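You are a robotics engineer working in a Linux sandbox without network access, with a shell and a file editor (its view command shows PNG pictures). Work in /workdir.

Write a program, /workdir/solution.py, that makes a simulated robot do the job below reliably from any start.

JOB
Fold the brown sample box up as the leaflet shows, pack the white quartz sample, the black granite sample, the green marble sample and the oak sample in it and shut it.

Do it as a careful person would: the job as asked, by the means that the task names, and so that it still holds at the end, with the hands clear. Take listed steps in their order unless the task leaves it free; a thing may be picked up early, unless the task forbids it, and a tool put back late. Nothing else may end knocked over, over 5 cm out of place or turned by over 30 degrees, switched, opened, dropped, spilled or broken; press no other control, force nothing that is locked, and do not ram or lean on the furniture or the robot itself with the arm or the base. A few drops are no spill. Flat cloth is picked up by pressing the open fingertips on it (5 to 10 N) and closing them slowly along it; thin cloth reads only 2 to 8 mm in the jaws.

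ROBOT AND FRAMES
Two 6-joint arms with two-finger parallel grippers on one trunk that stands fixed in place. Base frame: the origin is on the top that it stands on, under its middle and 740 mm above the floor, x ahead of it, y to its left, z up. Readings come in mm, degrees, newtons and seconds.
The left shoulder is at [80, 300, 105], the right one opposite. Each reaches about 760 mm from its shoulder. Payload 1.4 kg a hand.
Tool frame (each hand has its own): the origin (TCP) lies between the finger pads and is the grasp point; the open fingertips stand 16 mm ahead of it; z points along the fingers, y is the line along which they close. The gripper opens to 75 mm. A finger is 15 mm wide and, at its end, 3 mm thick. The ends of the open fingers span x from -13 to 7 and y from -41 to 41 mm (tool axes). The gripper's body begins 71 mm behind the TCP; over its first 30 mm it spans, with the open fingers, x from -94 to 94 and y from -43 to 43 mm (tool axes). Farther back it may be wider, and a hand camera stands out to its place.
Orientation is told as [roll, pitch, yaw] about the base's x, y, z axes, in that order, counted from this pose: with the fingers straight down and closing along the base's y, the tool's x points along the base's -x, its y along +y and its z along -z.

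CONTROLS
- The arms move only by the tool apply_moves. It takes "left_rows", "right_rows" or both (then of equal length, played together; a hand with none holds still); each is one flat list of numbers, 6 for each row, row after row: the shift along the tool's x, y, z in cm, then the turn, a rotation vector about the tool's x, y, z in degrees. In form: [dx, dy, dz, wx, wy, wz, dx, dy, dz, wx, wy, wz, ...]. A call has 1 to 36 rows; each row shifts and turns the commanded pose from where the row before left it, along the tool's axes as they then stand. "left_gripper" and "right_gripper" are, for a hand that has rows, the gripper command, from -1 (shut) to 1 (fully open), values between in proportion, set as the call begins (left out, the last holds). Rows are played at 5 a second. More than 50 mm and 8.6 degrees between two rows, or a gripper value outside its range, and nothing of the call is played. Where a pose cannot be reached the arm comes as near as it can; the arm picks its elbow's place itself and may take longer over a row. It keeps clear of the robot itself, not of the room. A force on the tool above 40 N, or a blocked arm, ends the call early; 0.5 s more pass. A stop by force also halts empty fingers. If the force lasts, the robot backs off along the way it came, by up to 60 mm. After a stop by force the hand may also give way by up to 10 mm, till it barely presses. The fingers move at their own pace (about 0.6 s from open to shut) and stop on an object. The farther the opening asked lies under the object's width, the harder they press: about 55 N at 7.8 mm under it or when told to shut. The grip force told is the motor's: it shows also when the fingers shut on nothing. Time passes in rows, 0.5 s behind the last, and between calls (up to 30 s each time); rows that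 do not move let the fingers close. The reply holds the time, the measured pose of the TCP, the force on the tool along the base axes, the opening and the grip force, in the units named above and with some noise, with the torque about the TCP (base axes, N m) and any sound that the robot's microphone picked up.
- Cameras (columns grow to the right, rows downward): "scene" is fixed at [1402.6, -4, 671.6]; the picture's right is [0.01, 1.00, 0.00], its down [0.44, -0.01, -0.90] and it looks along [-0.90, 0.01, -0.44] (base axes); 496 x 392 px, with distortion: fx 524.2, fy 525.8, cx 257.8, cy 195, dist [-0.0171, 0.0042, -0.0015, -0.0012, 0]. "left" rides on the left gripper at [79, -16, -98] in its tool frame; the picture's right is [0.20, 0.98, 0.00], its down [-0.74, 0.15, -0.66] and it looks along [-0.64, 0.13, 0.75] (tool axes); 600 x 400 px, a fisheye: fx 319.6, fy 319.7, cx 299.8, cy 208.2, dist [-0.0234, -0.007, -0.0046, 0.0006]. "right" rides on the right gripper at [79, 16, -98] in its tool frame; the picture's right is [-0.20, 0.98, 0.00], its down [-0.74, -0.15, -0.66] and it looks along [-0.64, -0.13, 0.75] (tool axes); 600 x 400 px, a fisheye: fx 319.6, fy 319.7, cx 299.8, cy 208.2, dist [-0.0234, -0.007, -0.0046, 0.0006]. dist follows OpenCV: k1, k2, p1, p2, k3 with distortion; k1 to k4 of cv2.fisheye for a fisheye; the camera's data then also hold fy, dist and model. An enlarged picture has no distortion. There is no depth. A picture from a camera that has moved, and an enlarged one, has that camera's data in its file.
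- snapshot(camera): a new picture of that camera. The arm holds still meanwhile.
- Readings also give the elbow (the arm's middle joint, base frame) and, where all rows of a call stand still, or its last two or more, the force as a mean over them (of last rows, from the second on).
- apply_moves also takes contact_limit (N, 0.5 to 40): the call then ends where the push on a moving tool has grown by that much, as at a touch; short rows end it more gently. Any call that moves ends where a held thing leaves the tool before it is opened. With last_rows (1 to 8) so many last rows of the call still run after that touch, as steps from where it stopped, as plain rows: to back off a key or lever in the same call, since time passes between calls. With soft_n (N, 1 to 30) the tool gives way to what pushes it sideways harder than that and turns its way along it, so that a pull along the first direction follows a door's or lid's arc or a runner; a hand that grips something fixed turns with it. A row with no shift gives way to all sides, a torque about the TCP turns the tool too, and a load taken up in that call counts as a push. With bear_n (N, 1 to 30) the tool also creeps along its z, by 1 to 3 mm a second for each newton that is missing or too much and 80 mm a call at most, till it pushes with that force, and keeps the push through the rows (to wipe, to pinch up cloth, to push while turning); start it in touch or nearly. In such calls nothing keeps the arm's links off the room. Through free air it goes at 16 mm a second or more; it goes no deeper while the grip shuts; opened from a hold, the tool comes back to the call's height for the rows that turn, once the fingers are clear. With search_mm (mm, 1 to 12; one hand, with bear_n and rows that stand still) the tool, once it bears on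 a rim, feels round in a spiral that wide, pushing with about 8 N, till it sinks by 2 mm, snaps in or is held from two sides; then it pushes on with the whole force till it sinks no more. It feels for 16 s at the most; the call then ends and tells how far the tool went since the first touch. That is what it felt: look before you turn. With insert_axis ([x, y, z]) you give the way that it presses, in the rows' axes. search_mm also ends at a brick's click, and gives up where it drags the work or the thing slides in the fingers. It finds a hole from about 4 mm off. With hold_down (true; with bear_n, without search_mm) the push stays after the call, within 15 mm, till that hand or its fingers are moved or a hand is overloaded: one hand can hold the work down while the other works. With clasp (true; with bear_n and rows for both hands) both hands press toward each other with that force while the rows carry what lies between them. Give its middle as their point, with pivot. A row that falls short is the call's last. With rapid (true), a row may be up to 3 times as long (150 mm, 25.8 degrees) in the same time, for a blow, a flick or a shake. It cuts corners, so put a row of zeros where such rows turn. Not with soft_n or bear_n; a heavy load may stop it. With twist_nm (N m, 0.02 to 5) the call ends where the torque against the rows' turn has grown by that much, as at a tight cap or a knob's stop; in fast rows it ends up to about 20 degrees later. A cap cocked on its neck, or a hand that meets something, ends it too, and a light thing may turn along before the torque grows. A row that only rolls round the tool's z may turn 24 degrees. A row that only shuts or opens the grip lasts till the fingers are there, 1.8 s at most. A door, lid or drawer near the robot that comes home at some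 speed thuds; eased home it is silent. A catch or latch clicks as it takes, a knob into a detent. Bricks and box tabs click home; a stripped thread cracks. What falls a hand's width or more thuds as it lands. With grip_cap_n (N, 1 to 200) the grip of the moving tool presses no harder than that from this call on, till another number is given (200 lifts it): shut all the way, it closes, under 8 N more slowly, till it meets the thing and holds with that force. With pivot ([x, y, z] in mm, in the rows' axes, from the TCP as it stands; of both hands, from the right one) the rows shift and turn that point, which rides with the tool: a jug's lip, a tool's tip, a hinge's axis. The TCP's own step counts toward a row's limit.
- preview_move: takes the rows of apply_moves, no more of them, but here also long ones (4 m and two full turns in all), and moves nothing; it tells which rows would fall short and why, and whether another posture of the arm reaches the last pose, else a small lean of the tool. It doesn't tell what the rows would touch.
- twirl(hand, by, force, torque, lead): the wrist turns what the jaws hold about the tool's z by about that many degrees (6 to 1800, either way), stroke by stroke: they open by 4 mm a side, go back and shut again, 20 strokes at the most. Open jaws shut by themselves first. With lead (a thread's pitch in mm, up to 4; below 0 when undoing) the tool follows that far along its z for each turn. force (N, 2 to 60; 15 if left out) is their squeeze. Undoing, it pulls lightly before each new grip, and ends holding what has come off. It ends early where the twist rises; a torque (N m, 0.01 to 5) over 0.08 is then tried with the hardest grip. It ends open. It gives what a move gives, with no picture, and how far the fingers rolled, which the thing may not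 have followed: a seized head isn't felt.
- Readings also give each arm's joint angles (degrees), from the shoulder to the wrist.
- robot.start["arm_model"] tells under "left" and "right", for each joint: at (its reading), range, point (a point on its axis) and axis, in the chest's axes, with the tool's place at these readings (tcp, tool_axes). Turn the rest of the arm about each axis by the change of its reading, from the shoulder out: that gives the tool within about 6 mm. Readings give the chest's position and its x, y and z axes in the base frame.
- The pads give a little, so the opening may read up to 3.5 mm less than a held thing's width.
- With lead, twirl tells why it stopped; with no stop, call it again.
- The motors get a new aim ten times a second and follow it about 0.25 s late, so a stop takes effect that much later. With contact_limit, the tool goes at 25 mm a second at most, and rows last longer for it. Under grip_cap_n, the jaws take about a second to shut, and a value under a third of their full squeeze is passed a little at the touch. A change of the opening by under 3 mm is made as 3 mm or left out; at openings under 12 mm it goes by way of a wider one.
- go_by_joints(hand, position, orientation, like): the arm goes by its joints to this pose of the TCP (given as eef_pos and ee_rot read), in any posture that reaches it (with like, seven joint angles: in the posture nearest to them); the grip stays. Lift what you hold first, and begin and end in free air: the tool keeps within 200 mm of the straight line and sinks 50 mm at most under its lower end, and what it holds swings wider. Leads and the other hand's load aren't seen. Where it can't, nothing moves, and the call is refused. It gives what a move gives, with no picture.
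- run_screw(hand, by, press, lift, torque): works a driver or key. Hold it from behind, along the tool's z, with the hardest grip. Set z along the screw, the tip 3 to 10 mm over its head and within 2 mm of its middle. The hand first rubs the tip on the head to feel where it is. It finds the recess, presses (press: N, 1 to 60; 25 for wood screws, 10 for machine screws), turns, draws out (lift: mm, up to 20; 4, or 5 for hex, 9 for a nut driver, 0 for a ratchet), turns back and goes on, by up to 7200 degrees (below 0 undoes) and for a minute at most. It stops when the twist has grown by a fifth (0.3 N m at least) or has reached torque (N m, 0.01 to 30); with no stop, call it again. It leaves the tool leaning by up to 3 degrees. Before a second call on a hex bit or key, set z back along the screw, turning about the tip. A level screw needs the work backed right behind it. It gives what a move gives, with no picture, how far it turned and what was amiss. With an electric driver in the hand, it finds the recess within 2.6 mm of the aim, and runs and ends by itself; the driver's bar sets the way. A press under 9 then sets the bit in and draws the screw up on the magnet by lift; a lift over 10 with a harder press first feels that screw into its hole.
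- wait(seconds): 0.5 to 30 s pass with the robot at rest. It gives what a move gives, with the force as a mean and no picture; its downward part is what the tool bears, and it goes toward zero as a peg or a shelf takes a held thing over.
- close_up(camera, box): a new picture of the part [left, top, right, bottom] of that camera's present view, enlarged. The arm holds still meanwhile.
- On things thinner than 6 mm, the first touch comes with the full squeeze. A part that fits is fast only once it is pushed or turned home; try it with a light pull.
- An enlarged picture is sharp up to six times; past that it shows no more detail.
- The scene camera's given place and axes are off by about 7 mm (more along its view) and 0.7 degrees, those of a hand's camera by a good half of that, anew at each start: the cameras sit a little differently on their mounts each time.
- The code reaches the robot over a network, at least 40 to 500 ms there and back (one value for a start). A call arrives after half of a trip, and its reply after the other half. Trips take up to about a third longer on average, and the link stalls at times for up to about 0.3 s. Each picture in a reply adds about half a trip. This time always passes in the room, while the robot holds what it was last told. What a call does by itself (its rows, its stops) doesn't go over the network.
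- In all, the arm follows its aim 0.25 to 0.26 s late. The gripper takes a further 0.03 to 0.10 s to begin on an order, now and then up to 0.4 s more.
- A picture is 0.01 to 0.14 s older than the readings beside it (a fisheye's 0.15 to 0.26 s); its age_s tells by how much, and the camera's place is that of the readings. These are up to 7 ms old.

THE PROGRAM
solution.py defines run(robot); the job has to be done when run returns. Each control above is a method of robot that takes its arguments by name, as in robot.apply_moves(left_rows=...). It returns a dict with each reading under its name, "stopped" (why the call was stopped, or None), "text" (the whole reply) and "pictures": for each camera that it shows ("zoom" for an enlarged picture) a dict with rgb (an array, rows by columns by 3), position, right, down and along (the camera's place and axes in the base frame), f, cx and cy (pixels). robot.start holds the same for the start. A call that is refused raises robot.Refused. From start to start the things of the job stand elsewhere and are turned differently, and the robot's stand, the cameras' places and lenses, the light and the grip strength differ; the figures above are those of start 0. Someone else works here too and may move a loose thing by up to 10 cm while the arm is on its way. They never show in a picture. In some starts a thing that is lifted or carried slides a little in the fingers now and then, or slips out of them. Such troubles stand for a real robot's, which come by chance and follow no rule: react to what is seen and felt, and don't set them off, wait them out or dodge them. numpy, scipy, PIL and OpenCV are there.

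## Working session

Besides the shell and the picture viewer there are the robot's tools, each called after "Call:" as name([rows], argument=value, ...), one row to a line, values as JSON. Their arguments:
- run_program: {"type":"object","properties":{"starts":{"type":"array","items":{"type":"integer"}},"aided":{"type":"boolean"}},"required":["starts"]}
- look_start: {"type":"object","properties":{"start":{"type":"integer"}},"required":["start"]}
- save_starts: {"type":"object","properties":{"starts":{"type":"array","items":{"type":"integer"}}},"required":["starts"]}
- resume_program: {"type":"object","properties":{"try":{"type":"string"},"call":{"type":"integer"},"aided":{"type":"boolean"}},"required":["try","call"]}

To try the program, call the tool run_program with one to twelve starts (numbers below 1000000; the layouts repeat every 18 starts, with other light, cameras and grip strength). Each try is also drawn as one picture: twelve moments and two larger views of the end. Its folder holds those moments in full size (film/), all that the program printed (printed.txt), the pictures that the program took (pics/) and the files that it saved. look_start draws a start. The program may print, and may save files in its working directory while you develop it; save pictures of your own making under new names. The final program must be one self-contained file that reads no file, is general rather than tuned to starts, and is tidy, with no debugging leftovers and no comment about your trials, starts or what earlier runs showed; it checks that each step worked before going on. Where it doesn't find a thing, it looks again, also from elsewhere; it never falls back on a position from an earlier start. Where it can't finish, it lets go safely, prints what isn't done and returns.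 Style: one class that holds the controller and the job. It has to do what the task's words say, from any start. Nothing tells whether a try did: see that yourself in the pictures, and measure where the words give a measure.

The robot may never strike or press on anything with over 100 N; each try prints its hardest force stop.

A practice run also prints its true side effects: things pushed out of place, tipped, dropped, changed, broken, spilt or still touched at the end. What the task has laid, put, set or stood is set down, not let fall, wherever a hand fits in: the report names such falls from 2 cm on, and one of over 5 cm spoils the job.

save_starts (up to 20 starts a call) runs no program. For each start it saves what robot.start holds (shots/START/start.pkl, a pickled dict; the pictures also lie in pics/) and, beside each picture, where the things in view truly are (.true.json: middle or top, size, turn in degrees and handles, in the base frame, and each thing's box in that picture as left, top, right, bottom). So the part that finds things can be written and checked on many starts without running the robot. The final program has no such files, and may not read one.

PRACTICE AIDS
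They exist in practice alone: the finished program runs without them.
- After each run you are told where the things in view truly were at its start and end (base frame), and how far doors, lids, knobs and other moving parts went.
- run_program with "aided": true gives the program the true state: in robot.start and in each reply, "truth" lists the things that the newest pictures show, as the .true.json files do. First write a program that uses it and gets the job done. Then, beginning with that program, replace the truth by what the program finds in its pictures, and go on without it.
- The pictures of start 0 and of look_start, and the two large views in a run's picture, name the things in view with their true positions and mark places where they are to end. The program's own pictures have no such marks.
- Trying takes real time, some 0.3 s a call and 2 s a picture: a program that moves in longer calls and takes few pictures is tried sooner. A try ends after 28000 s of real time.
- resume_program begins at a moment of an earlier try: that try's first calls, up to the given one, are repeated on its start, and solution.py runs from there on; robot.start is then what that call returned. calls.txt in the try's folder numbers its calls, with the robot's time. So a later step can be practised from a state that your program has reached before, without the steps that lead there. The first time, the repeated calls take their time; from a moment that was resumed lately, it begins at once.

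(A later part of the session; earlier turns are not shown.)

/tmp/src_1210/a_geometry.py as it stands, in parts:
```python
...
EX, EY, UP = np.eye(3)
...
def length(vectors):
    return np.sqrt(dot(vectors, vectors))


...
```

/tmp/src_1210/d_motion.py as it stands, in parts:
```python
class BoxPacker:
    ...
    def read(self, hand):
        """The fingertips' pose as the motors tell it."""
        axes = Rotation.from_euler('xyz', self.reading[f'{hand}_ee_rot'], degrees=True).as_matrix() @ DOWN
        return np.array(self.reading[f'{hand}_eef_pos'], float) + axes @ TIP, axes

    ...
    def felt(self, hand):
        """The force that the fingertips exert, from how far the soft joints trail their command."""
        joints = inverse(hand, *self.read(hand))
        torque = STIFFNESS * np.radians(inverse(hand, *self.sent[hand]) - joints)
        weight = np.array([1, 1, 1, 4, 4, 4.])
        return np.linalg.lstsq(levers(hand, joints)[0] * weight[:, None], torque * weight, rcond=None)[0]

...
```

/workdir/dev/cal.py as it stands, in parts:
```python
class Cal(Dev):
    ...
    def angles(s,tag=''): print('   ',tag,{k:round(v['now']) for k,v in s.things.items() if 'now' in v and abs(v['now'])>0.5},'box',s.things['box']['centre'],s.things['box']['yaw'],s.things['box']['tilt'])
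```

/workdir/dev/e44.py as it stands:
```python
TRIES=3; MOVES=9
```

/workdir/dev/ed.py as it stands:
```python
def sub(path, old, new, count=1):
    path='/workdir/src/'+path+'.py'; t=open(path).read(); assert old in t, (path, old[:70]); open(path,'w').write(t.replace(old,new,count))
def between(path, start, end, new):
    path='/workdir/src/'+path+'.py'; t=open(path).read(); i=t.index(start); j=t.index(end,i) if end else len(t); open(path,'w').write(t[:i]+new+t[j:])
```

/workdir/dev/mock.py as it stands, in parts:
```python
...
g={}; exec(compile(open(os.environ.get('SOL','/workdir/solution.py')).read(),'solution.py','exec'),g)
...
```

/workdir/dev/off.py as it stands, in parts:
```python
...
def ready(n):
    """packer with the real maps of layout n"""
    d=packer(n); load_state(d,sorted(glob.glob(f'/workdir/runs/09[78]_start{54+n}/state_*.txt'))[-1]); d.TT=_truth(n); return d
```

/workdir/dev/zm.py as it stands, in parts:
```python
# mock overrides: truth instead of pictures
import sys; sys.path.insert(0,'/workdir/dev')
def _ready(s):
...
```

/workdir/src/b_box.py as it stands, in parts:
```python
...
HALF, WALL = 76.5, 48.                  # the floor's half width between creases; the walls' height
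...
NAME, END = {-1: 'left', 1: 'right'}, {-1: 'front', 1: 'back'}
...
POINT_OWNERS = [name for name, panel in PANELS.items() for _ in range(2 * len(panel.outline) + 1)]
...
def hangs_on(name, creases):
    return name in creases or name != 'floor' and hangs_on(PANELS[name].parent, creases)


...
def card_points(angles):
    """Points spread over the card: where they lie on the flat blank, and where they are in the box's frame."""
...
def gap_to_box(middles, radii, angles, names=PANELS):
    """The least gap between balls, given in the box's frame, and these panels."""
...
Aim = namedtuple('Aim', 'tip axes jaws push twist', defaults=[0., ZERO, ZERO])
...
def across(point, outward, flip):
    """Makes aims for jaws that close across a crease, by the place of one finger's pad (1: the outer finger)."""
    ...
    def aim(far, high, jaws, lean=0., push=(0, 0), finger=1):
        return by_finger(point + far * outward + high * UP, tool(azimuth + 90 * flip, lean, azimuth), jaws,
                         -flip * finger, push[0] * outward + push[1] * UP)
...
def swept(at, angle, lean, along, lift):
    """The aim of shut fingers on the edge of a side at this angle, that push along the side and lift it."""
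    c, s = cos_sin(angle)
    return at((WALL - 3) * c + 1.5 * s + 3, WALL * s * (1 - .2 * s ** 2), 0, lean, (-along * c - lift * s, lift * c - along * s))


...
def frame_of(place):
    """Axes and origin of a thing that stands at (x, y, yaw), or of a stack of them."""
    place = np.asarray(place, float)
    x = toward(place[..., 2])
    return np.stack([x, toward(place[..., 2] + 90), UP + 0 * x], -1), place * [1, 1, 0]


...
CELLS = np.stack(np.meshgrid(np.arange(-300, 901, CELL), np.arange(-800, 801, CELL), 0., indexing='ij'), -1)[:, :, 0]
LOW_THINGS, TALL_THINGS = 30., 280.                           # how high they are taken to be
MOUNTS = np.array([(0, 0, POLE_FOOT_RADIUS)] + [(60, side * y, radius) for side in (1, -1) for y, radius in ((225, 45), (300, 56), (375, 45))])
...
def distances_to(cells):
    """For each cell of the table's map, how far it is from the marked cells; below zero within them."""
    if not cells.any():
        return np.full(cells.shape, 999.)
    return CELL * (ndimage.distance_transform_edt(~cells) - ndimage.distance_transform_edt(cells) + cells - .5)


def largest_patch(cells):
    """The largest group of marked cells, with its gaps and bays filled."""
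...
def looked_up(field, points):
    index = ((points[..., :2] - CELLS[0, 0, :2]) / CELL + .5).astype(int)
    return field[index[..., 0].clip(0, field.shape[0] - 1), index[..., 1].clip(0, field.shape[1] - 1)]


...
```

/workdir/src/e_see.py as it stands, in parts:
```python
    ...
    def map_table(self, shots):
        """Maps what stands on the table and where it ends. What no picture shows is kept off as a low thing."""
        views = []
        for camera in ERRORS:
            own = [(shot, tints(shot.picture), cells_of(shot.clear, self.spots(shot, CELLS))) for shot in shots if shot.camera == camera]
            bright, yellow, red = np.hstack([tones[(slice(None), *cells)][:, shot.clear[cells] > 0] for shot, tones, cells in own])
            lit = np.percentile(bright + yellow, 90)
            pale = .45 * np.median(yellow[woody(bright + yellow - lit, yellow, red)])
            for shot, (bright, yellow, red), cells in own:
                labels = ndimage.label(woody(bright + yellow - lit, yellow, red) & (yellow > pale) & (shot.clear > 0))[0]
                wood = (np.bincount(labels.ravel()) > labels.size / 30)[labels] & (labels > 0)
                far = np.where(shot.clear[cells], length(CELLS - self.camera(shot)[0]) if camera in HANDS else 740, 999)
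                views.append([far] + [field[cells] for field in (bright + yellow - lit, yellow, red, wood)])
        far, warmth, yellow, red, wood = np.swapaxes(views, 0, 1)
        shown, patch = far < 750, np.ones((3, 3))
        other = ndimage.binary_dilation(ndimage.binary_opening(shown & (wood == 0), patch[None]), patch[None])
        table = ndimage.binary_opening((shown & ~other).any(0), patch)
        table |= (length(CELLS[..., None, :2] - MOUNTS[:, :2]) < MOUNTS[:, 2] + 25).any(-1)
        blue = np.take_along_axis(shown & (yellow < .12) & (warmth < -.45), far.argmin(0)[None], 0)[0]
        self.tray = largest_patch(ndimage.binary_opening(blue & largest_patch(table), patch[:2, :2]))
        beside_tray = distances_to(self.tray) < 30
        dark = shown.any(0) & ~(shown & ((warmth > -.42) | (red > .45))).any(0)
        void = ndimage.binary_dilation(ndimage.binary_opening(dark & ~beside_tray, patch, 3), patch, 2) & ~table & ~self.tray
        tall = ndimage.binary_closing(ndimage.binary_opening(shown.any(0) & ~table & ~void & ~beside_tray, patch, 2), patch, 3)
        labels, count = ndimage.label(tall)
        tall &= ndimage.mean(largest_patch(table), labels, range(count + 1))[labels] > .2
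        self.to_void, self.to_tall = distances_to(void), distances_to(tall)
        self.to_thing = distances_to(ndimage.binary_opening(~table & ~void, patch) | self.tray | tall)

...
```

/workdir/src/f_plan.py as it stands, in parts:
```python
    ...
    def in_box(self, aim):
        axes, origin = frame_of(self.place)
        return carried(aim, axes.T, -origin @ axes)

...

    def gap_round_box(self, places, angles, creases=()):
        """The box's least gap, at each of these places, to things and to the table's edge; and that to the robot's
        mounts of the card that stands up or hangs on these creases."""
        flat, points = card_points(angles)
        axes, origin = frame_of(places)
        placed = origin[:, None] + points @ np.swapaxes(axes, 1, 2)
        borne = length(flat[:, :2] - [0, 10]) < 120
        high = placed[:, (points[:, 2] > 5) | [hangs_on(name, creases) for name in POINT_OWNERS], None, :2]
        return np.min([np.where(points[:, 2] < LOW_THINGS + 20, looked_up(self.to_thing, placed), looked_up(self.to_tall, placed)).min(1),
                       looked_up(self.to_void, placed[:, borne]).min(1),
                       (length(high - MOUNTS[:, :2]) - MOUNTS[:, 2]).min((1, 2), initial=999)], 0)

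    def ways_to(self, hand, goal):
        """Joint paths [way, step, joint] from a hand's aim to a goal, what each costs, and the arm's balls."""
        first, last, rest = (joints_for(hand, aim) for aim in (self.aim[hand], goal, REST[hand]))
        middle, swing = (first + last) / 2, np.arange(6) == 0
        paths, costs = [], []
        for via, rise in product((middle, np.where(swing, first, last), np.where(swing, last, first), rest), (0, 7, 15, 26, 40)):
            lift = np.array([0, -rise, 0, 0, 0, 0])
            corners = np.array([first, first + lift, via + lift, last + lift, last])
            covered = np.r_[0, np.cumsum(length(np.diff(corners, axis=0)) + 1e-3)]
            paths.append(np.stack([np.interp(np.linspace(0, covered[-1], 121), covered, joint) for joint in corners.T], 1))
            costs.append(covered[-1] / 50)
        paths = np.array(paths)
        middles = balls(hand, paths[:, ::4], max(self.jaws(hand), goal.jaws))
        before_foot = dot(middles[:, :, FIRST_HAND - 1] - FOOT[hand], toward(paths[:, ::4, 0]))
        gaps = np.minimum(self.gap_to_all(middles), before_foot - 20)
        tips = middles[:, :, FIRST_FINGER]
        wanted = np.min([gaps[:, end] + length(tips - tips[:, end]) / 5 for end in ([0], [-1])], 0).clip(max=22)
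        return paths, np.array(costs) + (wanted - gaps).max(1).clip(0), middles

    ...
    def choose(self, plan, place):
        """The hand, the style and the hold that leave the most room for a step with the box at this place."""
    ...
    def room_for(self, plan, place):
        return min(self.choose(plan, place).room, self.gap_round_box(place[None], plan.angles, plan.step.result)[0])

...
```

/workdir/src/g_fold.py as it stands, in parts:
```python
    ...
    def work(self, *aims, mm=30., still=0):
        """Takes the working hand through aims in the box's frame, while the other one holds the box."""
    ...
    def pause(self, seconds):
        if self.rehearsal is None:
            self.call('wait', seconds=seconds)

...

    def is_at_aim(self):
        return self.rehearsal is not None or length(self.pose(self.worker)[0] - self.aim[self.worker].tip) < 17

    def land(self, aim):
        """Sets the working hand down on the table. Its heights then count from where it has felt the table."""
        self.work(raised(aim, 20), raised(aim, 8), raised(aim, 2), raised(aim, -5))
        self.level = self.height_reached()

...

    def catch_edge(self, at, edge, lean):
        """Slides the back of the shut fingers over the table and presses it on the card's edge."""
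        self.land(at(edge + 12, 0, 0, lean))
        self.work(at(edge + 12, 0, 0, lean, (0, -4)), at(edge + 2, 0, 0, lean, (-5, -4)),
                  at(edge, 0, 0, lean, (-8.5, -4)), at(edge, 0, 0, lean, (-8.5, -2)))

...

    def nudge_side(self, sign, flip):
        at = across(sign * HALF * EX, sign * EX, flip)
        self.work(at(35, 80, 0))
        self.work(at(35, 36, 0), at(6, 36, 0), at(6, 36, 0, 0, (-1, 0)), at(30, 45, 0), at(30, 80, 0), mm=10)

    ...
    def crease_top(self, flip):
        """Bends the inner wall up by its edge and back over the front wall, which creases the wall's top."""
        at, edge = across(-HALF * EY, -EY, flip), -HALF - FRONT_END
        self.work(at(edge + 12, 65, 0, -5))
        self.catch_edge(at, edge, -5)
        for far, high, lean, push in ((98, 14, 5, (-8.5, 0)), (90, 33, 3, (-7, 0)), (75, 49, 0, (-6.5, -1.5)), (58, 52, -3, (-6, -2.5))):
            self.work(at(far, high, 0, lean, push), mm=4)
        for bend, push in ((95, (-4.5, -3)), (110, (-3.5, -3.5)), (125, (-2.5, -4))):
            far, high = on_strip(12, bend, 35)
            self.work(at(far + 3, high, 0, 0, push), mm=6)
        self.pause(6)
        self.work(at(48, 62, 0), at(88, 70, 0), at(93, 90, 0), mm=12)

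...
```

```bash
cd /workdir; cat > /tmp/p.py <<'E'
import sys; sys.path.insert(0,'/workdir/dev')
from ed import *
between('g_fold','    def catch_edge(self','    def nudge_side','''    def catch_edge(self, at, edge):
        """Slides the back of the shut fingers over the table and presses it on the card's edge."""
        self.land(at(edge + 12, 0, 0, -7))
        self.work(at(edge + 12, 0, 0, -7, (0, -4)), at(edge + 2, 0, 0, -7, (-4.5, -4)),
                  at(edge, 0, 0, -7, (-7, -4)), at(edge, 0, 0, -7, (-7, -2)))

    def fold_side(self, sign, flip, y):
        """Lifts a side by the fingers' friction on its edge and bends it far beyond square. Where it slips off,
        it stays a little raised, so that a fingertip gets under it."""
        at = across(sign * HALF * EX + y * EY, sign * EX, flip)
        self.work(at(WALL + 12, 65, 0, -7))
        if self.angles[f'{NAME[sign]} side'] < 55:
            for _ in range(4):
                self.catch_edge(at, WALL)
                self.work(swept(at, 14, -7, 7, 4.3), swept(at, 22, -7, 7, 4.7), swept(at, 34, -5, 6, 5.3), mm=3)
                if self.meets_push():
                    break
                self.work(at(WALL - 4, 28, 0, -7, (-2, 0)), at(WALL + 12, 32, 0, -7), mm=12)
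            else:
                raise RuntimeError('the side slips off the finger')
            self.work(swept(at, 46, -3, 4.5, 5.3), swept(at, 60, 0, 3, 5.3), mm=4)
        else:
            self.work(at(WALL + 12, 28, 0))
        self.work(at(16, 34, 0, 0, (-5, 0)), at(-7, 35, 0, 4, (-4, -1)), at(-26, 30, 0, 8, (-4.5, -2)), mm=6)
        self.pause(8)
        self.work(at(-23, 40, 0, 8), at(20, 60, 0, 4), at(30, 80, 0))

''')
sub('g_fold','''        self.work(at(edge + 12, 65, 0, -5))
        self.catch_edge(at, edge, -5)
        for far, high, lean, push in ((98, 14, 5, (-8.5, 0)), (90, 33, 3, (-7, 0)), (75, 49, 0, (-6.5, -1.5)), (58, 52, -3, (-6, -2.5))):
''','''        self.work(at(edge + 12, 65, 0, -7))
        self.catch_edge(at, edge)
        for far, high, lean, push in ((98, 14, -7, (-7, 0)), (90, 33, -7, (-7, 0)), (75, 49, -7, (-6.5, -1.5)), (58, 52, -5, (-6, -2.5))):
''')
between('g_fold','    def is_at_aim','    def land','''    def meets_push(self):
        push = self.aim[self.worker].push if self.rehearsal is None else None
        return push is None or self.felt(self.worker) @ push > .4 * push @ push

''')
# box gaps
sub('f_plan','''        return min(self.choose(plan, place).room, self.gap_round_box(place[None], plan.angles, plan.step.result)[0])''',
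'''        return min(self.choose(plan, place).room, self.gap_round_box(place[None], plan.angles, plan.step.result, slid=False)[0])''')
between('f_plan','    def gap_round_box','    def ways_to','''    def gap_round_box(self, places, angles, creases=(), slid=True):
        """The box's least gap, at each of these places, to things and to the table's edge; and that to the robot's mounts
        of the card that stands up or hangs on these creases. Unless the box is slid there, only the latter card counts."""
        flat, points = card_points(angles)
        axes, origin = frame_of(places)
        placed = origin[:, None] + points @ np.swapaxes(axes, 1, 2)
        moving, borne = np.array([hangs_on(name, creases) for name in POINT_OWNERS]), length(flat[:, :2] - [0, 10]) < 120
        things = np.where(points[:, 2] < LOW_THINGS + 20, looked_up(self.to_thing, placed), looked_up(self.to_tall, placed))
        high = placed[:, moving | slid & (points[:, 2] > 5), None, :2]
        return np.min([things[:, moving | slid].min(1, initial=999), looked_up(self.to_void, placed[:, borne]).min(1),
                       (length(high - MOUNTS[:, :2]) - MOUNTS[:, 2]).min((1, 2), initial=999)], 0)

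''')
E
python3 /tmp/p.py; cat dev/zm.py; cat dev/mock.py | head -120
```

```text
# mock overrides: truth instead of pictures
import sys; sys.path.insert(0,'/workdir/dev')
def _ready(s):
    g={}; exec(open('/workdir/dev/off.py').read(),g); n=s.robot.n
    s.map_table=lambda shots: g['truth_map'](s,n)
    s.find_box=lambda shots: None; s.find_samples=lambda *a: []; s.tray_middle=lambda: 0
    s.blocks_in=lambda shot,mid,reach: [Block(9,min(s.samples.values(),key=lambda p:length((p-mid)[:2])),np.zeros(4))]
    s.save=lambda: None
    BoxPacker.get_ready(s); s.jaws=lambda h: 45 if "pack" in s.tag and s.reading[h+"_opening"]<1 else s.reading[h+"_opening"]
Z.get_ready=_ready
# dry run of solution.py on a perfect robot (no physics): mock.py [func] [start]
import sys,pickle,json,copy,numpy as np,os,io,contextlib
from scipy.spatial.transform import Rotation as Ro
sys.path.insert(0,'/workdir/dev'); from util import truth
D=np.diag([-1.,1,-1])
class M:
    class Refused(Exception): pass
    def __init__(s,n):
        s.start=pickle.load(open(f'/workdir/shots/{n}/start.pkl','rb')); s.r={k:v for k,v in s.start.items() if k!='pictures'}; s.r['text']=''; s.r['stopped']=None
        s.start['truth']=list(truth(n).values()); s.pics=s.start['pictures']; s.n=n
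    def out(s): s.r['time_s']+=1; return copy.deepcopy(s.r)
    def go_by_joints(s,hand,position,orientation): s.r[hand+'_eef_pos']=position; s.r[hand+'_ee_rot']=orientation; return s.out()
    def apply_moves(s,**k):
        for h in('left','right'):
            if h+'_gripper' in k: s.r[h+'_opening']=(k[h+'_gripper']+1)*37.5; assert h+'_rows' in k
            if h+'_rows' in k:
                p=np.array(s.r[h+'_eef_pos'],float); R=Ro.from_euler('xyz',s.r[h+'_ee_rot'],degrees=True).as_matrix()@D
                rows=np.reshape(k[h+'_rows'],(-1,6)); assert len(rows)<=36
                for w in rows:
                    assert np.linalg.norm(w[:3])<5 and np.linalg.norm(w[3:])<8.6
                    p=p+R@w[:3]*10; R=R@Ro.from_rotvec(np.radians(w[3:])).as_matrix()
                s.r[h+'_eef_pos']=list(p); s.r[h+'_ee_rot']=list(Ro.from_matrix(R@D).as_euler('xyz',degrees=True))
        s.r['time_s']+=len(rows)/5
        return dict(s.out(),text='heard: click' if k.get('grip_cap_n',200)<20 else '')
    def wait(s,seconds): s.r['time_s']+=seconds; return s.out()
    def snapshot(s,camera): return dict(s.out(),pictures={camera:s.pics[camera]})
    def close_up(s,camera,box): return dict(s.out(),pictures={'zoom':s.pics[camera]})
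os.makedirs('/tmp/mock',exist_ok=True); os.chdir('/tmp/mock')
g={}; exec(compile(open(os.environ.get('SOL','/workdir/solution.py')).read(),'solution.py','exec'),g)
g['MOCK']=True
for n in (eval('['+sys.argv[2]+']') if len(sys.argv)>2 else [6]):
    m=M(n); print('--- start',n)
    if g.get('STATE'):
        st=pickle.loads(bytes.fromhex(g['STATE']))
        for h,(p,R) in st['sent'].items(): m.go_by_joints(h,list(p-R@g['TIP']),list(Ro.from_matrix(R@D).as_euler('xyz',degrees=True)))
        m.start=m.out()
    g[sys.argv[1] if len(sys.argv)>1 else 'run'](m); print('time %.0f'%m.r['time_s'])
```

```bash
cd /workdir; cat > /tmp/p.py <<'E'
import sys; sys.path.insert(0,'/workdir/dev')
from ed import *
sub('e_see','''MOUNTS[:, 2] + 25).any(-1)
''','''MOUNTS[:, 2] + 25).any(-1)
        under_box = gap_to_box(self.in_box(Aim(CELLS, np.eye(3))).tip[..., None, :], 0, self.angles) < 15
''')
sub('e_see','''        tall &= ndimage.mean(largest_patch(table), labels, range(count + 1))[labels] > .2
''','''        tall &= (ndimage.mean(largest_patch(table), labels, range(count + 1))[labels] > .2) & ~under_box
''')
sub('e_see','''binary_opening(~table & ~void, patch)''','''binary_opening(~table & ~void & ~under_box, patch)''')
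E
python3 /tmp/p.py; python3 - <<'E'
p='/workdir/dev/off.py'; t=open(p).read()
t=t.replace("d.TT=_truth(n); return d","""d.TT=_truth(n)
    under=gap_to_box(d.in_box(Aim(CELLS,np.eye(3))).tip[...,None,:],0,d.angles)<15
    d.to_tall=distances_to((d.to_tall<0)&~under); d.to_thing=distances_to((d.to_thing<0)&~under|d.tray); return d""")
open(p,'w').write(t)
p='/workdir/dev/zm.py'; t=open(p).read()
t=t.replace("s.map_table=lambda shots: g['truth_map'](s,n)","r=g['ready'](n); s.map_table=lambda shots: s.__dict__.update({k:getattr(r,k) for k in ('to_thing','to_tall','to_void','tray','place','samples')}); s.meets_push=lambda: True")
open(p,'w').write(t)
E
cat > dev/mockall.sh <<'E'
#!/bin/bash
# mockall.sh layouts...
cd /workdir/dev; cat ../src/[a-x]_*.py z.py e44.py zm.py > /tmp/solm.py; mkdir -p /tmp/mk
printf '%s\n' "$@" | OMP_NUM_THREADS=1 SOL=/tmp/solm.py xargs -P2 -I{} sh -c 'timeout 1500 python3 mock.py run {} > /tmp/mk/{}.txt 2>&1'
E
chmod +x dev/mockall.sh; dev/mk.sh z.py e44.py; (dev/mockall.sh 0 1 2 3 4 5 6 7 8 9 10 11 12 13 14 15 16 17 > /dev/null 2>&1 &); cat dev/sum.py
```

```text
# sum.py RUN [v]: compact story of each try
import sys,glob,re
for r in sorted(glob.glob(f'/workdir/runs/{sys.argv[1]}*'),key=lambda r:int(r.split('start')[-1])):
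    out=[]; L=open(r+'/log.txt').read().split('\n')
    for l in L:
        m=re.match(r'\[(\d+) (\d+)s\] (.*)',l)
        if not m:
            if l.strip(): out.append('\n   !! '+l[:150]+'\n  ')
            continue
        n,t,b=m.groups()
        if b.startswith('DO'):
            w=re.match(r'DO (.*?) ([-\d,]*) (left|right) (\(.*?\)) room (-?\d+)',b)
            if not w: out.append(b); continue
            s=w[1].replace('fold the ','').replace('the ','').replace('left','L').replace('right','R').replace(' sample','').replace('move box','mv')
            out.append(f'| {n}:{s} {w[2]}{w[3][0]}{w[5]}')
        elif b.startswith('inspect'):
            e=re.search(r'err (\S+)',b); a=re.findall(r'([A-Za-z]+) (-?\d+)/(-?\d+)',b) if e else re.findall(r' ([A-Za-z]+) (-?\d+)()',b)
            out+= [f'{k}{x}'+(f'/{y}' if y and abs(int(x)-int(y))>3 else '') for k,x,y in a]
            if e and max(abs(int(v)) for v in e[1].split(','))>8: out.append('err'+e[1])
        elif re.match(r'OVERRIDE|STOPPED|heard|END|\[',b): out.append('<'+b[:60]+(f' {t}s' if 'END' in b else '')+'>')
    print(r.split('/')[-1],' '.join(out),'\n')
```

Call:
run_program(starts=[0,2,4,10], aided=true)

```text
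start 0: the program ran to its end; ended at 974 s after 379 calls; force stops 1, the hardest at 40 N; side effects: none; picture: runs/103_start0/film.png
truly, at the start (base frame, mm): brown sample box middle [181.0, -24.0, 2.0], turned 44.0 degrees; white quartz sample middle [527.0, 187.0, 14.0], turned -154.0 degrees; brown sample box inside top [179.0, -23.0, 3.0], turned 44.0 degrees; black granite sample middle [410.0, 230.0, 14.0], turned -154.0 degrees; green marble sample middle [458.0, 147.0, 14.0], turned -146.0 degrees; oak sample middle [479.0, 270.0, 14.0], turned -153.0 degrees; blue sample tray middle [469.0, 209.0, 6.0], turned -150.0 degrees; brown sample box inner wall middle [288.0, -136.0, 2.0], turned to 0.0 degrees (shut 90.0, open 0.0); brown sample box wall top middle [269.0, -116.0, 2.0], turned to -0.0 degrees (shut 90.0, open 0.0); brown sample box front wall middle [250.0, -97.0, 2.0], turned to -0.0 degrees (shut 90.0, open 0.0); brown sample box left front ear middle [179.0, -167.0, 2.0], turned to -0.0 degrees (shut 90.0, open 0.0); brown sample box right back ear middle [183.0, 118.0, 2.0], turned to 0.0 degrees (shut 90.0, open 0.0); brown sample box right front ear middle [324.0, -28.0, 2.0], turned to -0.0 degrees (shut 90.0, open 0.0); brown sample box right side middle [253.0, 46.0, 2.0], turned to -0.0 degrees (shut 90.0, open 0.0); brown sample box right lid wing middle [107.0, 182.0, 2.0], turned to 0.0 degrees (shut 90.0, open 0.0); brown sample box left side middle [108.0, -94.0, 2.0], turned to -0.0 degrees (shut 90.0, open 0.0)
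truly, at the end (base frame, mm): brown sample box middle [365.0, 24.0, 2.0], turned 140.0 degrees; white quartz sample middle [527.0, 187.0, 14.0], turned -154.0 degrees; brown sample box inside top [364.0, 22.0, 3.0], turned 140.0 degrees; black granite sample middle [410.0, 230.0, 14.0], turned -154.0 degrees; green marble sample middle [458.0, 147.0, 14.0], turned -146.0 degrees; oak sample middle [479.0, 270.0, 14.0], turned -153.0 degrees; brown sample box right side middle [306.0, 73.0, 26.0], turned to 88.9 degrees (shut 90.0, open 0.0); brown sample box right back ear middle [281.0, 1.0, 26.0], turned to 93.3 degrees (shut 90.0, open 0.0); brown sample box wall top middle [413.0, 80.0, 50.0], turned to 80.5 degrees (shut 90.0, open 0.0); brown sample box inner wall middle [410.0, 77.0, 27.0], turned to 98.6 degrees (shut 90.0, open 0.0); brown sample box front wall middle [415.0, 82.0, 26.0], turned to 89.5 degrees (shut 90.0, open 0.0); brown sample box left back ear middle [357.0, -63.0, 26.0], turned to 93.2 degrees (shut 90.0, open 0.0); brown sample box back wall middle [300.0, -54.0, 2.0], turned to 0.1 degrees (shut 90.0, open 0.0); brown sample box left side middle [424.0, -26.0, 26.0], turned to 88.9 degrees (shut 90.0, open 0.0); brown sample box right lid wing middle [168.0, -71.0, 2.0], turned to 0.5 degrees (shut 90.0, open 0.0); brown sample box lid middle [239.0, -127.0, 2.0], turned to -0.2 degrees (shut 90.0, open 0.0)
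truly, parts that move: brown sample box inner wall turns from 90 (shut) to 0 (open) degrees: 0 at the start, -7.7 to 104.1 on the way, 98.6 at the end; brown sample box wall top turns from 90 (shut) to 0 (open) degrees: -0 at the start, -0 to 113.5 on the way, 80.5 at the end; brown sample box front wall turns from 90 (shut) to 0 (open) degrees: -0 at the start, -0 to 91.4 on the way, 89.5 at the end; brown sample box left front ear turns from 90 (shut) to 0 (open) degrees: -0 at the start, -1.2 to 170 on the way, 89.6 at the end; brown sample box right back ear turns from 90 (shut) to 0 (open) degrees: 0 at the start, -0.8 to 172 on the way, 93.3 at the end; brown sample box right front ear turns from 90 (shut) to 0 (open) degrees: -0 at the start, -0.8 to 170.6 on the way, 89.6 at the end; brown sample box right side turns from 90 (shut) to 0 (open) degrees: -0 at the start, -0 to 134.6 on the way, 88.9 at the end; brown sample box right lid wing turns from 90 (shut) to 0 (open) degrees: 0 at the start, 0 to 0.5 on the way, 0.5 at the end
END [('lock the front wall', 2), ('fold the back wall up', 3)] after move the box

start 2: the program ran to its end; ended at 1444 s after 638 calls; force stops 0; side effects: sample box front is still touched; picture: runs/103_start2/film.png
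truly, at the start (base frame, mm): brown sample box middle [234.0, -144.0, 2.0], turned 136.0 degrees; white quartz sample middle [487.0, 121.0, 14.0], turned -131.0 degrees; brown sample box inside top [233.0, -146.0, 3.0], turned 136.0 degrees; black granite sample middle [363.0, 115.0, 14.0], turned -131.0 degrees; green marble sample middle [439.0, 57.0, 14.0], turned -123.0 degrees; oak sample middle [411.0, 179.0, 14.0], turned -130.0 degrees; brown sample box left side middle [306.0, -215.0, 2.0], turned to -0.0 degrees (shut 90.0, open 0.0); brown sample box left front ear middle [377.0, -142.0, 2.0], turned to -0.0 degrees (shut 90.0, open 0.0); brown sample box left back ear middle [235.0, -286.0, 2.0], turned to 0.0 degrees (shut 90.0, open 0.0); blue sample tray middle [425.0, 118.0, 6.0], turned -127.0 degrees; brown sample box front wall middle [304.0, -72.0, 2.0], turned to -0.0 degrees (shut 90.0, open 0.0); brown sample box left lid wing middle [159.0, -350.0, 2.0], turned to 0.0 degrees (shut 90.0, open 0.0); brown sample box back wall middle [163.0, -216.0, 2.0], turned to -0.0 degrees (shut 90.0, open 0.0); brown sample box wall top middle [323.0, -53.0, 2.0], turned to -0.0 degrees (shut 90.0, open 0.0); brown sample box inner wall middle [342.0, -34.0, 2.0], turned to 0.0 degrees (shut 90.0, open 0.0); red t-shirt middle [184.0, 496.0, 34.0], its own corners (two of the hem, then the upper outer ends) [[221.0, 501.0, 1.0], [173.0, 468.0, 1.0], [140.0, 406.0, 1.0], [189.0, 562.0, 1.0]], the middle of its top edge [157.0, 474.0, 60.0], 17% lying open
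truly, at the end (base frame, mm): brown sample box middle [193.0, 161.0, 2.0], turned -168.0 degrees; white quartz sample middle [232.0, 153.0, 13.0], turned 104.0 degrees; brown sample box inside top [194.0, 159.0, 3.0], turned -168.0 degrees; black granite sample middle [163.0, 140.0, 13.0], turned -171.0 degrees; green marble sample middle [213.0, 195.0, 13.0], turned 14.0 degrees; oak sample middle [159.0, 185.0, 13.0], turned -171.0 degrees; brown sample box lid flap middle [229.0, 0.0, 165.0], turned to 65.2 degrees (shut 90.0, open 0.0); brown sample box right lid wing middle [154.0, 15.0, 95.0], turned to 97.1 degrees (shut 90.0, open 0.0); brown sample box lid middle [225.0, 14.0, 85.0], turned to 45.8 degrees (shut 90.0, open 0.0); brown sample box left lid wing middle [290.0, 44.0, 95.0], turned to 97.7 degrees (shut 90.0, open 0.0); brown sample box right back ear middle [161.0, 80.0, 25.0], turned to 92.8 degrees (shut 90.0, open 0.0); brown sample box left back ear middle [257.0, 101.0, 25.0], turned to 92.1 degrees (shut 90.0, open 0.0); brown sample box back wall middle [215.0, 64.0, 10.0], turned to 21.0 degrees (shut 90.0, open 0.0); brown sample box right side middle [119.0, 144.0, 26.0], turned to 90.7 degrees (shut 90.0, open 0.0); brown sample box wall top middle [177.0, 232.0, 50.0], turned to 81.6 degrees (shut 90.0, open 0.0); brown sample box left side middle [268.0, 177.0, 26.0], turned to 90.9 degrees (shut 90.0, open 0.0)
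truly, parts that move: brown sample box left side turns from 90 (shut) to 0 (open) degrees: -0 at the start, -0 to 132.1 on the way, 90.9 at the end; brown sample box left front ear turns from 90 (shut) to 0 (open) degrees: -0 at the start, -0 to 168.1 on the way, 89.6 at the end; brown sample box left back ear turns from 90 (shut) to 0 (open) degrees: 0 at the start, 0 to 172.1 on the way, 92.1 at the end; brown sample box front wall turns from 90 (shut) to 0 (open) degrees: -0 at the start, -0.1 to 91.3 on the way, 89.5 at the end; brown sample box left lid wing turns from 90 (shut) to 0 (open) degrees: 0 at the start, 0 to 172 on the way, 97.7 at the end; brown sample box back wall turns from 90 (shut) to 0 (open) degrees: -0 at the start, -1 to 90.5 on the way, 21 at the end; brown sample box wall top turns from 90 (shut) to 0 (open) degrees: -0 at the start, -0 to 98.9 on the way, 81.6 at the end; brown sample box inner wall turns from 90 (shut) to 0 (open) degrees: 0 at the start, -7.4 to 110.7 on the way, 97.5 at the end
END [('fold the right side up', 2), ('fold the left back ear in', 2), ('fold the lid up', 3), ('shut the lid', 2)] after fold the lid up

start 4: the program ran to its end; ended at 461 s after 193 calls; force stops 0; side effects: none; picture: runs/103_start4/film.png
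truly, at the start (base frame, mm): brown sample box middle [270.0, -59.0, 2.0], turned 39.0 degrees; white quartz sample middle [480.0, 184.0, 14.0], turned -15.0 degrees; brown sample box inside top [269.0, -58.0, 3.0], turned 39.0 degrees; black granite sample middle [541.0, 75.0, 14.0], turned -15.0 degrees; green marble sample middle [559.0, 169.0, 14.0], turned -7.0 degrees; oak sample middle [463.0, 89.0, 14.0], turned -14.0 degrees; brown sample box inner wall middle [367.0, -180.0, 2.0], turned to 0.0 degrees (shut 90.0, open 0.0); brown sample box wall top middle [350.0, -159.0, 2.0], turned to -0.0 degrees (shut 90.0, open 0.0); brown sample box left front ear middle [255.0, -202.0, 2.0], turned to -0.0 degrees (shut 90.0, open 0.0); brown sample box front wall middle [333.0, -137.0, 2.0], turned to -0.0 degrees (shut 90.0, open 0.0); blue sample tray middle [511.0, 129.0, 6.0], turned -11.0 degrees; brown sample box right front ear middle [412.0, -76.0, 2.0], turned to -0.0 degrees (shut 90.0, open 0.0); brown sample box right lid wing middle [215.0, 153.0, 2.0], turned to 0.0 degrees (shut 90.0, open 0.0); brown sample box right back ear middle [285.0, 82.0, 2.0], turned to 0.0 degrees (shut 90.0, open 0.0); brown sample box left side middle [191.0, -122.0, 2.0], turned to -0.0 degrees (shut 90.0, open 0.0); red t-shirt middle [184.0, 496.0, 34.0], its own corners (two of the hem, then the upper outer ends) [[221.0, 501.0, 1.0], [173.0, 468.0, 1.0], [140.0, 406.0, 1.0], [189.0, 562.0, 1.0]], the middle of its top edge [157.0, 474.0, 60.0], 17% lying open
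truly, at the end (base frame, mm): brown sample box middle [214.0, -199.0, 2.0], turned -20.0 degrees; white quartz sample middle [480.0, 184.0, 14.0], turned -15.0 degrees; brown sample box inside top [214.0, -197.0, 3.0], turned -20.0 degrees; black granite sample middle [541.0, 75.0, 14.0], turned -15.0 degrees; green marble sample middle [559.0, 169.0, 14.0], turned -7.0 degrees; oak sample middle [463.0, 89.0, 14.0], turned -14.0 degrees; brown sample box left back ear middle [188.0, -112.0, 30.0], turned to 91.7 degrees (shut 90.0, open 0.0); brown sample box back wall middle [249.0, -104.0, 2.0], turned to -0.3 degrees (shut 90.0, open 0.0); brown sample box left side middle [138.0, -171.0, 25.0], turned to 79.4 degrees (shut 90.0, open 0.0); brown sample box left lid wing middle [198.0, 20.0, 2.0], turned to 0.1 degrees (shut 90.0, open 0.0); brown sample box lid middle [282.0, -15.0, 2.0], turned to 0.2 degrees (shut 90.0, open 0.0); brown sample box right back ear middle [325.0, -133.0, 25.0], turned to -0.9 degrees (shut 90.0, open 0.0); brown sample box left front ear middle [139.0, -249.0, 31.0], turned to 90.7 degrees (shut 90.0, open 0.0); brown sample box right side middle [289.0, -227.0, 25.0], turned to 79.6 degrees (shut 90.0, open 0.0); brown sample box right lid wing middle [368.0, -43.0, 2.0], turned to 0.1 degrees (shut 90.0, open 0.0); brown sample box right front ear middle [237.0, -285.0, 30.0], turned to 90.8 degrees (shut 90.0, open 0.0)
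truly, parts that move: brown sample box inner wall turns from 90 (shut) to 0 (open) degrees: 0 at the start, 0 to 0 on the way, 0 at the end; brown sample box wall top turns from 90 (shut) to 0 (open) degrees: -0 at the start, -0 to -0 on the way, 0 at the end; brown sample box left front ear turns from 90 (shut) to 0 (open) degrees: -0 at the start, -0.7 to 170 on the way, 90.7 at the end; brown sample box front wall turns from 90 (shut) to 0 (open) degrees: -0 at the start, -0 to 0.5 on the way, 0.5 at the end; brown sample box right front ear turns from 90 (shut) to 0 (open) degrees: -0 at the start, -0.9 to 169.7 on the way, 90.8 at the end; brown sample box right lid wing turns from 90 (shut) to 0 (open) degrees: 0 at the start, 0 to 0.1 on the way, 0.1 at the end; brown sample box right back ear turns from 90 (shut) to 0 (open) degrees: 0 at the start, -0.9 to 0.1 on the way, -0.9 at the end; brown sample box left side turns from 90 (shut) to 0 (open) degrees: -0 at the start, -0 to 134.5 on the way, 79.4 at the end
END [('fold the left side up', 2), ('fold the right back ear in', 3)] after move the box

start 10: the program ran to its end; ended at 1126 s after 504 calls; force stops 0; side effects: none; picture: runs/103_start10/film.png
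truly, at the start (base frame, mm): brown sample box middle [245.0, -124.0, 2.0], turned 178.0 degrees; white quartz sample middle [502.0, 89.0, 14.0], turned 172.0 degrees; brown sample box inside top [245.0, -126.0, 3.0], turned 178.0 degrees; black granite sample middle [429.0, 191.0, 14.0], turned 172.0 degrees; green marble sample middle [422.0, 95.0, 14.0], turned 180.0 degrees; oak sample middle [509.0, 185.0, 14.0], turned 173.0 degrees; brown sample box left lid wing middle [327.0, -327.0, 2.0], turned to 0.0 degrees (shut 90.0, open 0.0); brown sample box left back ear middle [341.0, -228.0, 2.0], turned to 0.0 degrees (shut 90.0, open 0.0); brown sample box lid middle [237.0, -320.0, 2.0], turned to 0.0 degrees (shut 90.0, open 0.0); blue sample tray middle [465.0, 140.0, 6.0], turned 176.0 degrees; brown sample box back wall middle [241.0, -225.0, 2.0], turned to -0.0 degrees (shut 90.0, open 0.0); brown sample box left side middle [345.0, -128.0, 2.0], turned to -0.0 degrees (shut 90.0, open 0.0); brown sample box lid flap middle [233.0, -411.0, 2.0], turned to 0.0 degrees (shut 90.0, open 0.0); red t-shirt middle [184.0, 425.0, 34.0], its own corners (two of the hem, then the upper outer ends) [[221.0, 431.0, 1.0], [173.0, 397.0, 1.0], [140.0, 336.0, 1.0], [189.0, 491.0, 1.0]], the middle of its top edge [157.0, 403.0, 60.0], 17% lying open; brown sample box right lid wing middle [146.0, -320.0, 2.0], turned to 0.0 degrees (shut 90.0, open 0.0); brown sample box right back ear middle [140.0, -220.0, 2.0], turned to 0.0 degrees (shut 90.0, open 0.0)
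truly, at the end (base frame, mm): brown sample box middle [350.0, -76.0, 2.0], turned 171.0 degrees; white quartz sample middle [374.0, -108.0, 13.0], turned 79.0 degrees; black granite sample middle [316.0, -98.0, 13.0], turned -10.0 degrees; green marble sample middle [382.0, -62.0, 13.0], turned -100.0 degrees; oak sample middle [322.0, -53.0, 13.0], turned 169.0 degrees; red t-shirt middle [184.0, 425.0, 34.0], its own corners (two of the hem, then the upper outer ends) [[221.0, 431.0, 1.0], [173.0, 397.0, 1.0], [140.0, 336.0, 1.0], [189.0, 491.0, 1.0]], the middle of its top edge [157.0, 403.0, 60.0], 17% lying open; brown sample box back wall middle [337.0, -152.0, 26.0], turned to 87.3 degrees (shut 90.0, open 0.0); brown sample box left back ear middle [387.0, -156.0, 26.0], turned to 89.5 degrees (shut 90.0, open 0.0); brown sample box lid middle [348.0, -83.0, 51.0], turned to 91.7 degrees (shut 90.0, open 0.0); brown sample box right lid wing middle [280.0, -68.0, 33.0], turned to 96.3 degrees (shut 90.0, open 0.0); brown sample box right side middle [274.0, -63.0, 26.0], turned to 89.1 degrees (shut 90.0, open 0.0); brown sample box left lid wing middle [419.0, -91.0, 33.0], turned to 92.1 degrees (shut 90.0, open 0.0); brown sample box left side middle [425.0, -88.0, 26.0], turned to 89.1 degrees (shut 90.0, open 0.0); blue sample tray middle [466.0, 140.0, 6.0], turned 176.0 degrees; brown sample box wall top middle [361.0, -3.0, 50.0], turned to 82.7 degrees (shut 90.0, open 0.0); brown sample box lid flap middle [360.0, -11.0, 32.0], turned to 87.8 degrees (shut 90.0, open 0.0)
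truly, parts that move: brown sample box left lid wing turns from 90 (shut) to 0 (open) degrees: 0 at the start, 0 to 165.3 on the way, 92.1 at the end; brown sample box left back ear turns from 90 (shut) to 0 (open) degrees: 0 at the start, -0.4 to 172.1 on the way, 89.5 at the end; brown sample box lid turns from 90 (shut) to 0 (open) degrees: 0 at the start, -1.4 to 91.7 on the way, 91.7 at the end; brown sample box back wall turns from 90 (shut) to 0 (open) degrees: -0 at the start, -0.4 to 87.4 on the way, 87.3 at the end; brown sample box left side turns from 90 (shut) to 0 (open) degrees: -0 at the start, -0 to 134.4 on the way, 89.1 at the end; brown sample box lid flap turns from 90 (shut) to 0 (open) degrees: 0 at the start, 0 to 109.1 on the way, 87.8 at the end; brown sample box right lid wing turns from 90 (shut) to 0 (open) degrees: 0 at the start, -2 to 172 on the way, 96.3 at the end; brown sample box right back ear turns from 90 (shut) to 0 (open) degrees: 0 at the start, -1.2 to 172.1 on the way, 89.4 at the end
END [('fold the right side up', 2)] after shut the lid
```

```bash
cd /workdir; python3 dev/sum.py 103; ls /tmp/mk
```

```text
103_start0 | 29:R side up l21 RS78 | 51:mv 260,0,30l40 | 63:L side up r25 LS78 | 85:L front ear in r25 LFE93 | 100:mv 260,0,80l40 | 112:L back ear in r21 LBE93 | 127:mv 200,20,60l40 | 139:mv 180,20,60l40 | 151:R front ear in l16 RFE93 | 166:mv 180,-40,40l40 | 178:mv 180,-80,-20l40 | 190:R back ear in r12 RBE93 | 205:mv 160,20,-10l40 | 217:crease wall top r24 WT69 | 239:front wall up r30 FW48 WT42 LS78 RS81 | 263:lock front wall r18 <STOPPED stopped in row 2 (right hand): the force on the tool> 
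   !! Trying to lock the front wall: stopped in row 2 (right hand): the force on the tool passed its limit at 40 N (the readings are from after the stop); t
   FW54 WT66/46 IW0/28 LS81 LFE90 RS81 RFE90 <OVERRIDE angles> | 293:lock front wall r18 <STOPPED stopped in row 3 (right hand): the held thing left t> <STOPPED stopped in row 3 (right hand): the held thing left t> <heard: click, click> | 334:mv 320,20,120l21 | 346:mv 360,20,140l9 
   !! Trying to fold the back wall up: no hand can move the box.
   
   !! Trying to fold the back wall up: no hand can move the box.
   
   !! Trying to fold the back wall up: no hand can move the box.
   <END cpu 187 972s> 

103_start2 | 29:L side up r32 LS81 err13,0,-1 | 52:R side up l23 RS78/6 err11,0,-0 <OVERRIDE angles> | 70:R side up l23 RS78 err11,-1,-0 | 88:R front ear in l26 RFE90 err11,-1,-0 | 103:L front ear in r24 LFE93 err10,0,1 | 118:mv 220,-100,170l40 | 130:mv 200,-60,-150l40 
   !! Trying to fold the left back ear in: no hand can move the box.
   | 149:L back ear in r16 LBE93 | 164:mv 260,-40,-140r40 err9,2,1 | 176:mv 300,-60,-140l40 err9,2,1 | 188:R back ear in r23 RBE93 err9,2,1 | 203:crease wall top l31 WT51 | 225:front wall up l37 FW42 WT42 LS78 RS81 | 248:lock front wall l19 <STOPPED stopped in row 3 (left hand): the held thing left th> <heard: click, click> err9,1,1 | 288:mv 280,-40,-140l40 | 300:back wall up r14 BW36 | 314:mv 300,-140,-60l40 err10,1,1 | 326:mv 320,-220,20r33 err10,0,1 | 338:bend R wing l40 BW36 RLW69/73 err11,1,1 | 356:mv 280,-120,-60r26 err10,1,0 | 368:mv 200,0,-120l39 err9,-1,0 | 380:mv 200,80,-160r25 | 392:mv 180,100,-170r13 err1,-14,2 | 405:bend L wing r38 BW33 LLW75 | 424:mv 180,100,-160r13 | 436:bend flap r15 BW15 flap69 | 454:set L wing r31 <OVERRIDE place> BW12 LLW96 | 471:mv 220,100,-160r13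 | 483:set R wing r37 <OVERRIDE place> BW9 RLW102/97 | 500:pack white quartz l17 | 515:pack black granite l40 | 534:pack green marble l34 | 549:pack oak l40 | 564:lid up r20 BW45 lid24 | 579:shut lid l20 <OVERRIDE place> BW30/64 lid93/58 flap90/49 <OVERRIDE angles> | 596:shut lid l23 <OVERRIDE place> 
   !! Trying to shut the lid: the box has been moved.
   <OVERRIDE place> BW93/9 lid105/44 flap49/65 <OVERRIDE angles> 
   !! Trying to fold the lid up: no hand can move the box.
   | 623:lid up r17 BW33/21 lid27/46 <OVERRIDE angles> <END cpu 327 1443s> 

103_start4 | 29:L side up r32 LS33 | 51:L side up r32 LS78 | 69:R side up l21 RS75/79 | 91:mv 340,-40,60l40 | 103:L front ear in r35 LFE90 | 118:L back ear in r17 LBE90 | 133:mv 240,-80,20l40 | 145:R front ear in r11 RFE93 | 160:mv 220,-200,-20r40 
   !! Trying to fold the right back ear in: no hand can move the box.
   
   !! Trying to fold the right back ear in: no hand can move the box.
   
   !! Trying to fold the right back ear in: no hand can move the box.
   <END cpu 123 460s> 

103_start10 | 29:L side up r32 LS78 | 52:R side up r13 <['right hand out of reach, approached as far as the arm can:> 
   !! Trying to fold the right side up: a move fell short.
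   RS0 | 66:mv 260,-140,140r40 | 78:R side up l28 RS78 | 104:R front ear in l19 RFE93 | 119:L front ear in r10 LFE93 | 134:mv 220,-80,-140r40 | 146:mv 220,-80,-120l40 | 158:R back ear in r17 RBE90 | 173:mv 220,-80,-160l40 | 185:L back ear in r18 LBE90 | 200:crease wall top l32 WT54 | 222:front wall up l27 FW42 WT42 LS78 RS78 | 245:lock front wall l23 <STOPPED stopped in row 3 (left hand): the held thing left th> <heard: click, click> | 285:mv 480,-100,130l21 | 297:back wall up l20 BW36 | 311:bend L wing r23 BW39 LLW75 | 329:bend R wing r24 BW36 RLW69 | 347:bend flap r16 BW18 flap63 | 365:set L wing r31 BW9 LLW93 | 382:set R wing l22 <OVERRIDE place> BW12 RLW96 | 399:mv 340,-80,170l21 | 411:pack white quartz l34 | 426:pack black granite l40 | 443:pack green marble r40 | 458:pack oak l40 | 473:lid up r19 BW45 lid21 | 488:shut lid l21 BW90 lid90 <END cpu 219 1126s> 

0.txt
1.txt
10.txt
11.txt
12.txt
13.txt
14.txt
15.txt
16.txt
17.txt
2.txt
3.txt
4.txt
5.txt
6.txt
7.txt
8.txt
9.txt
```

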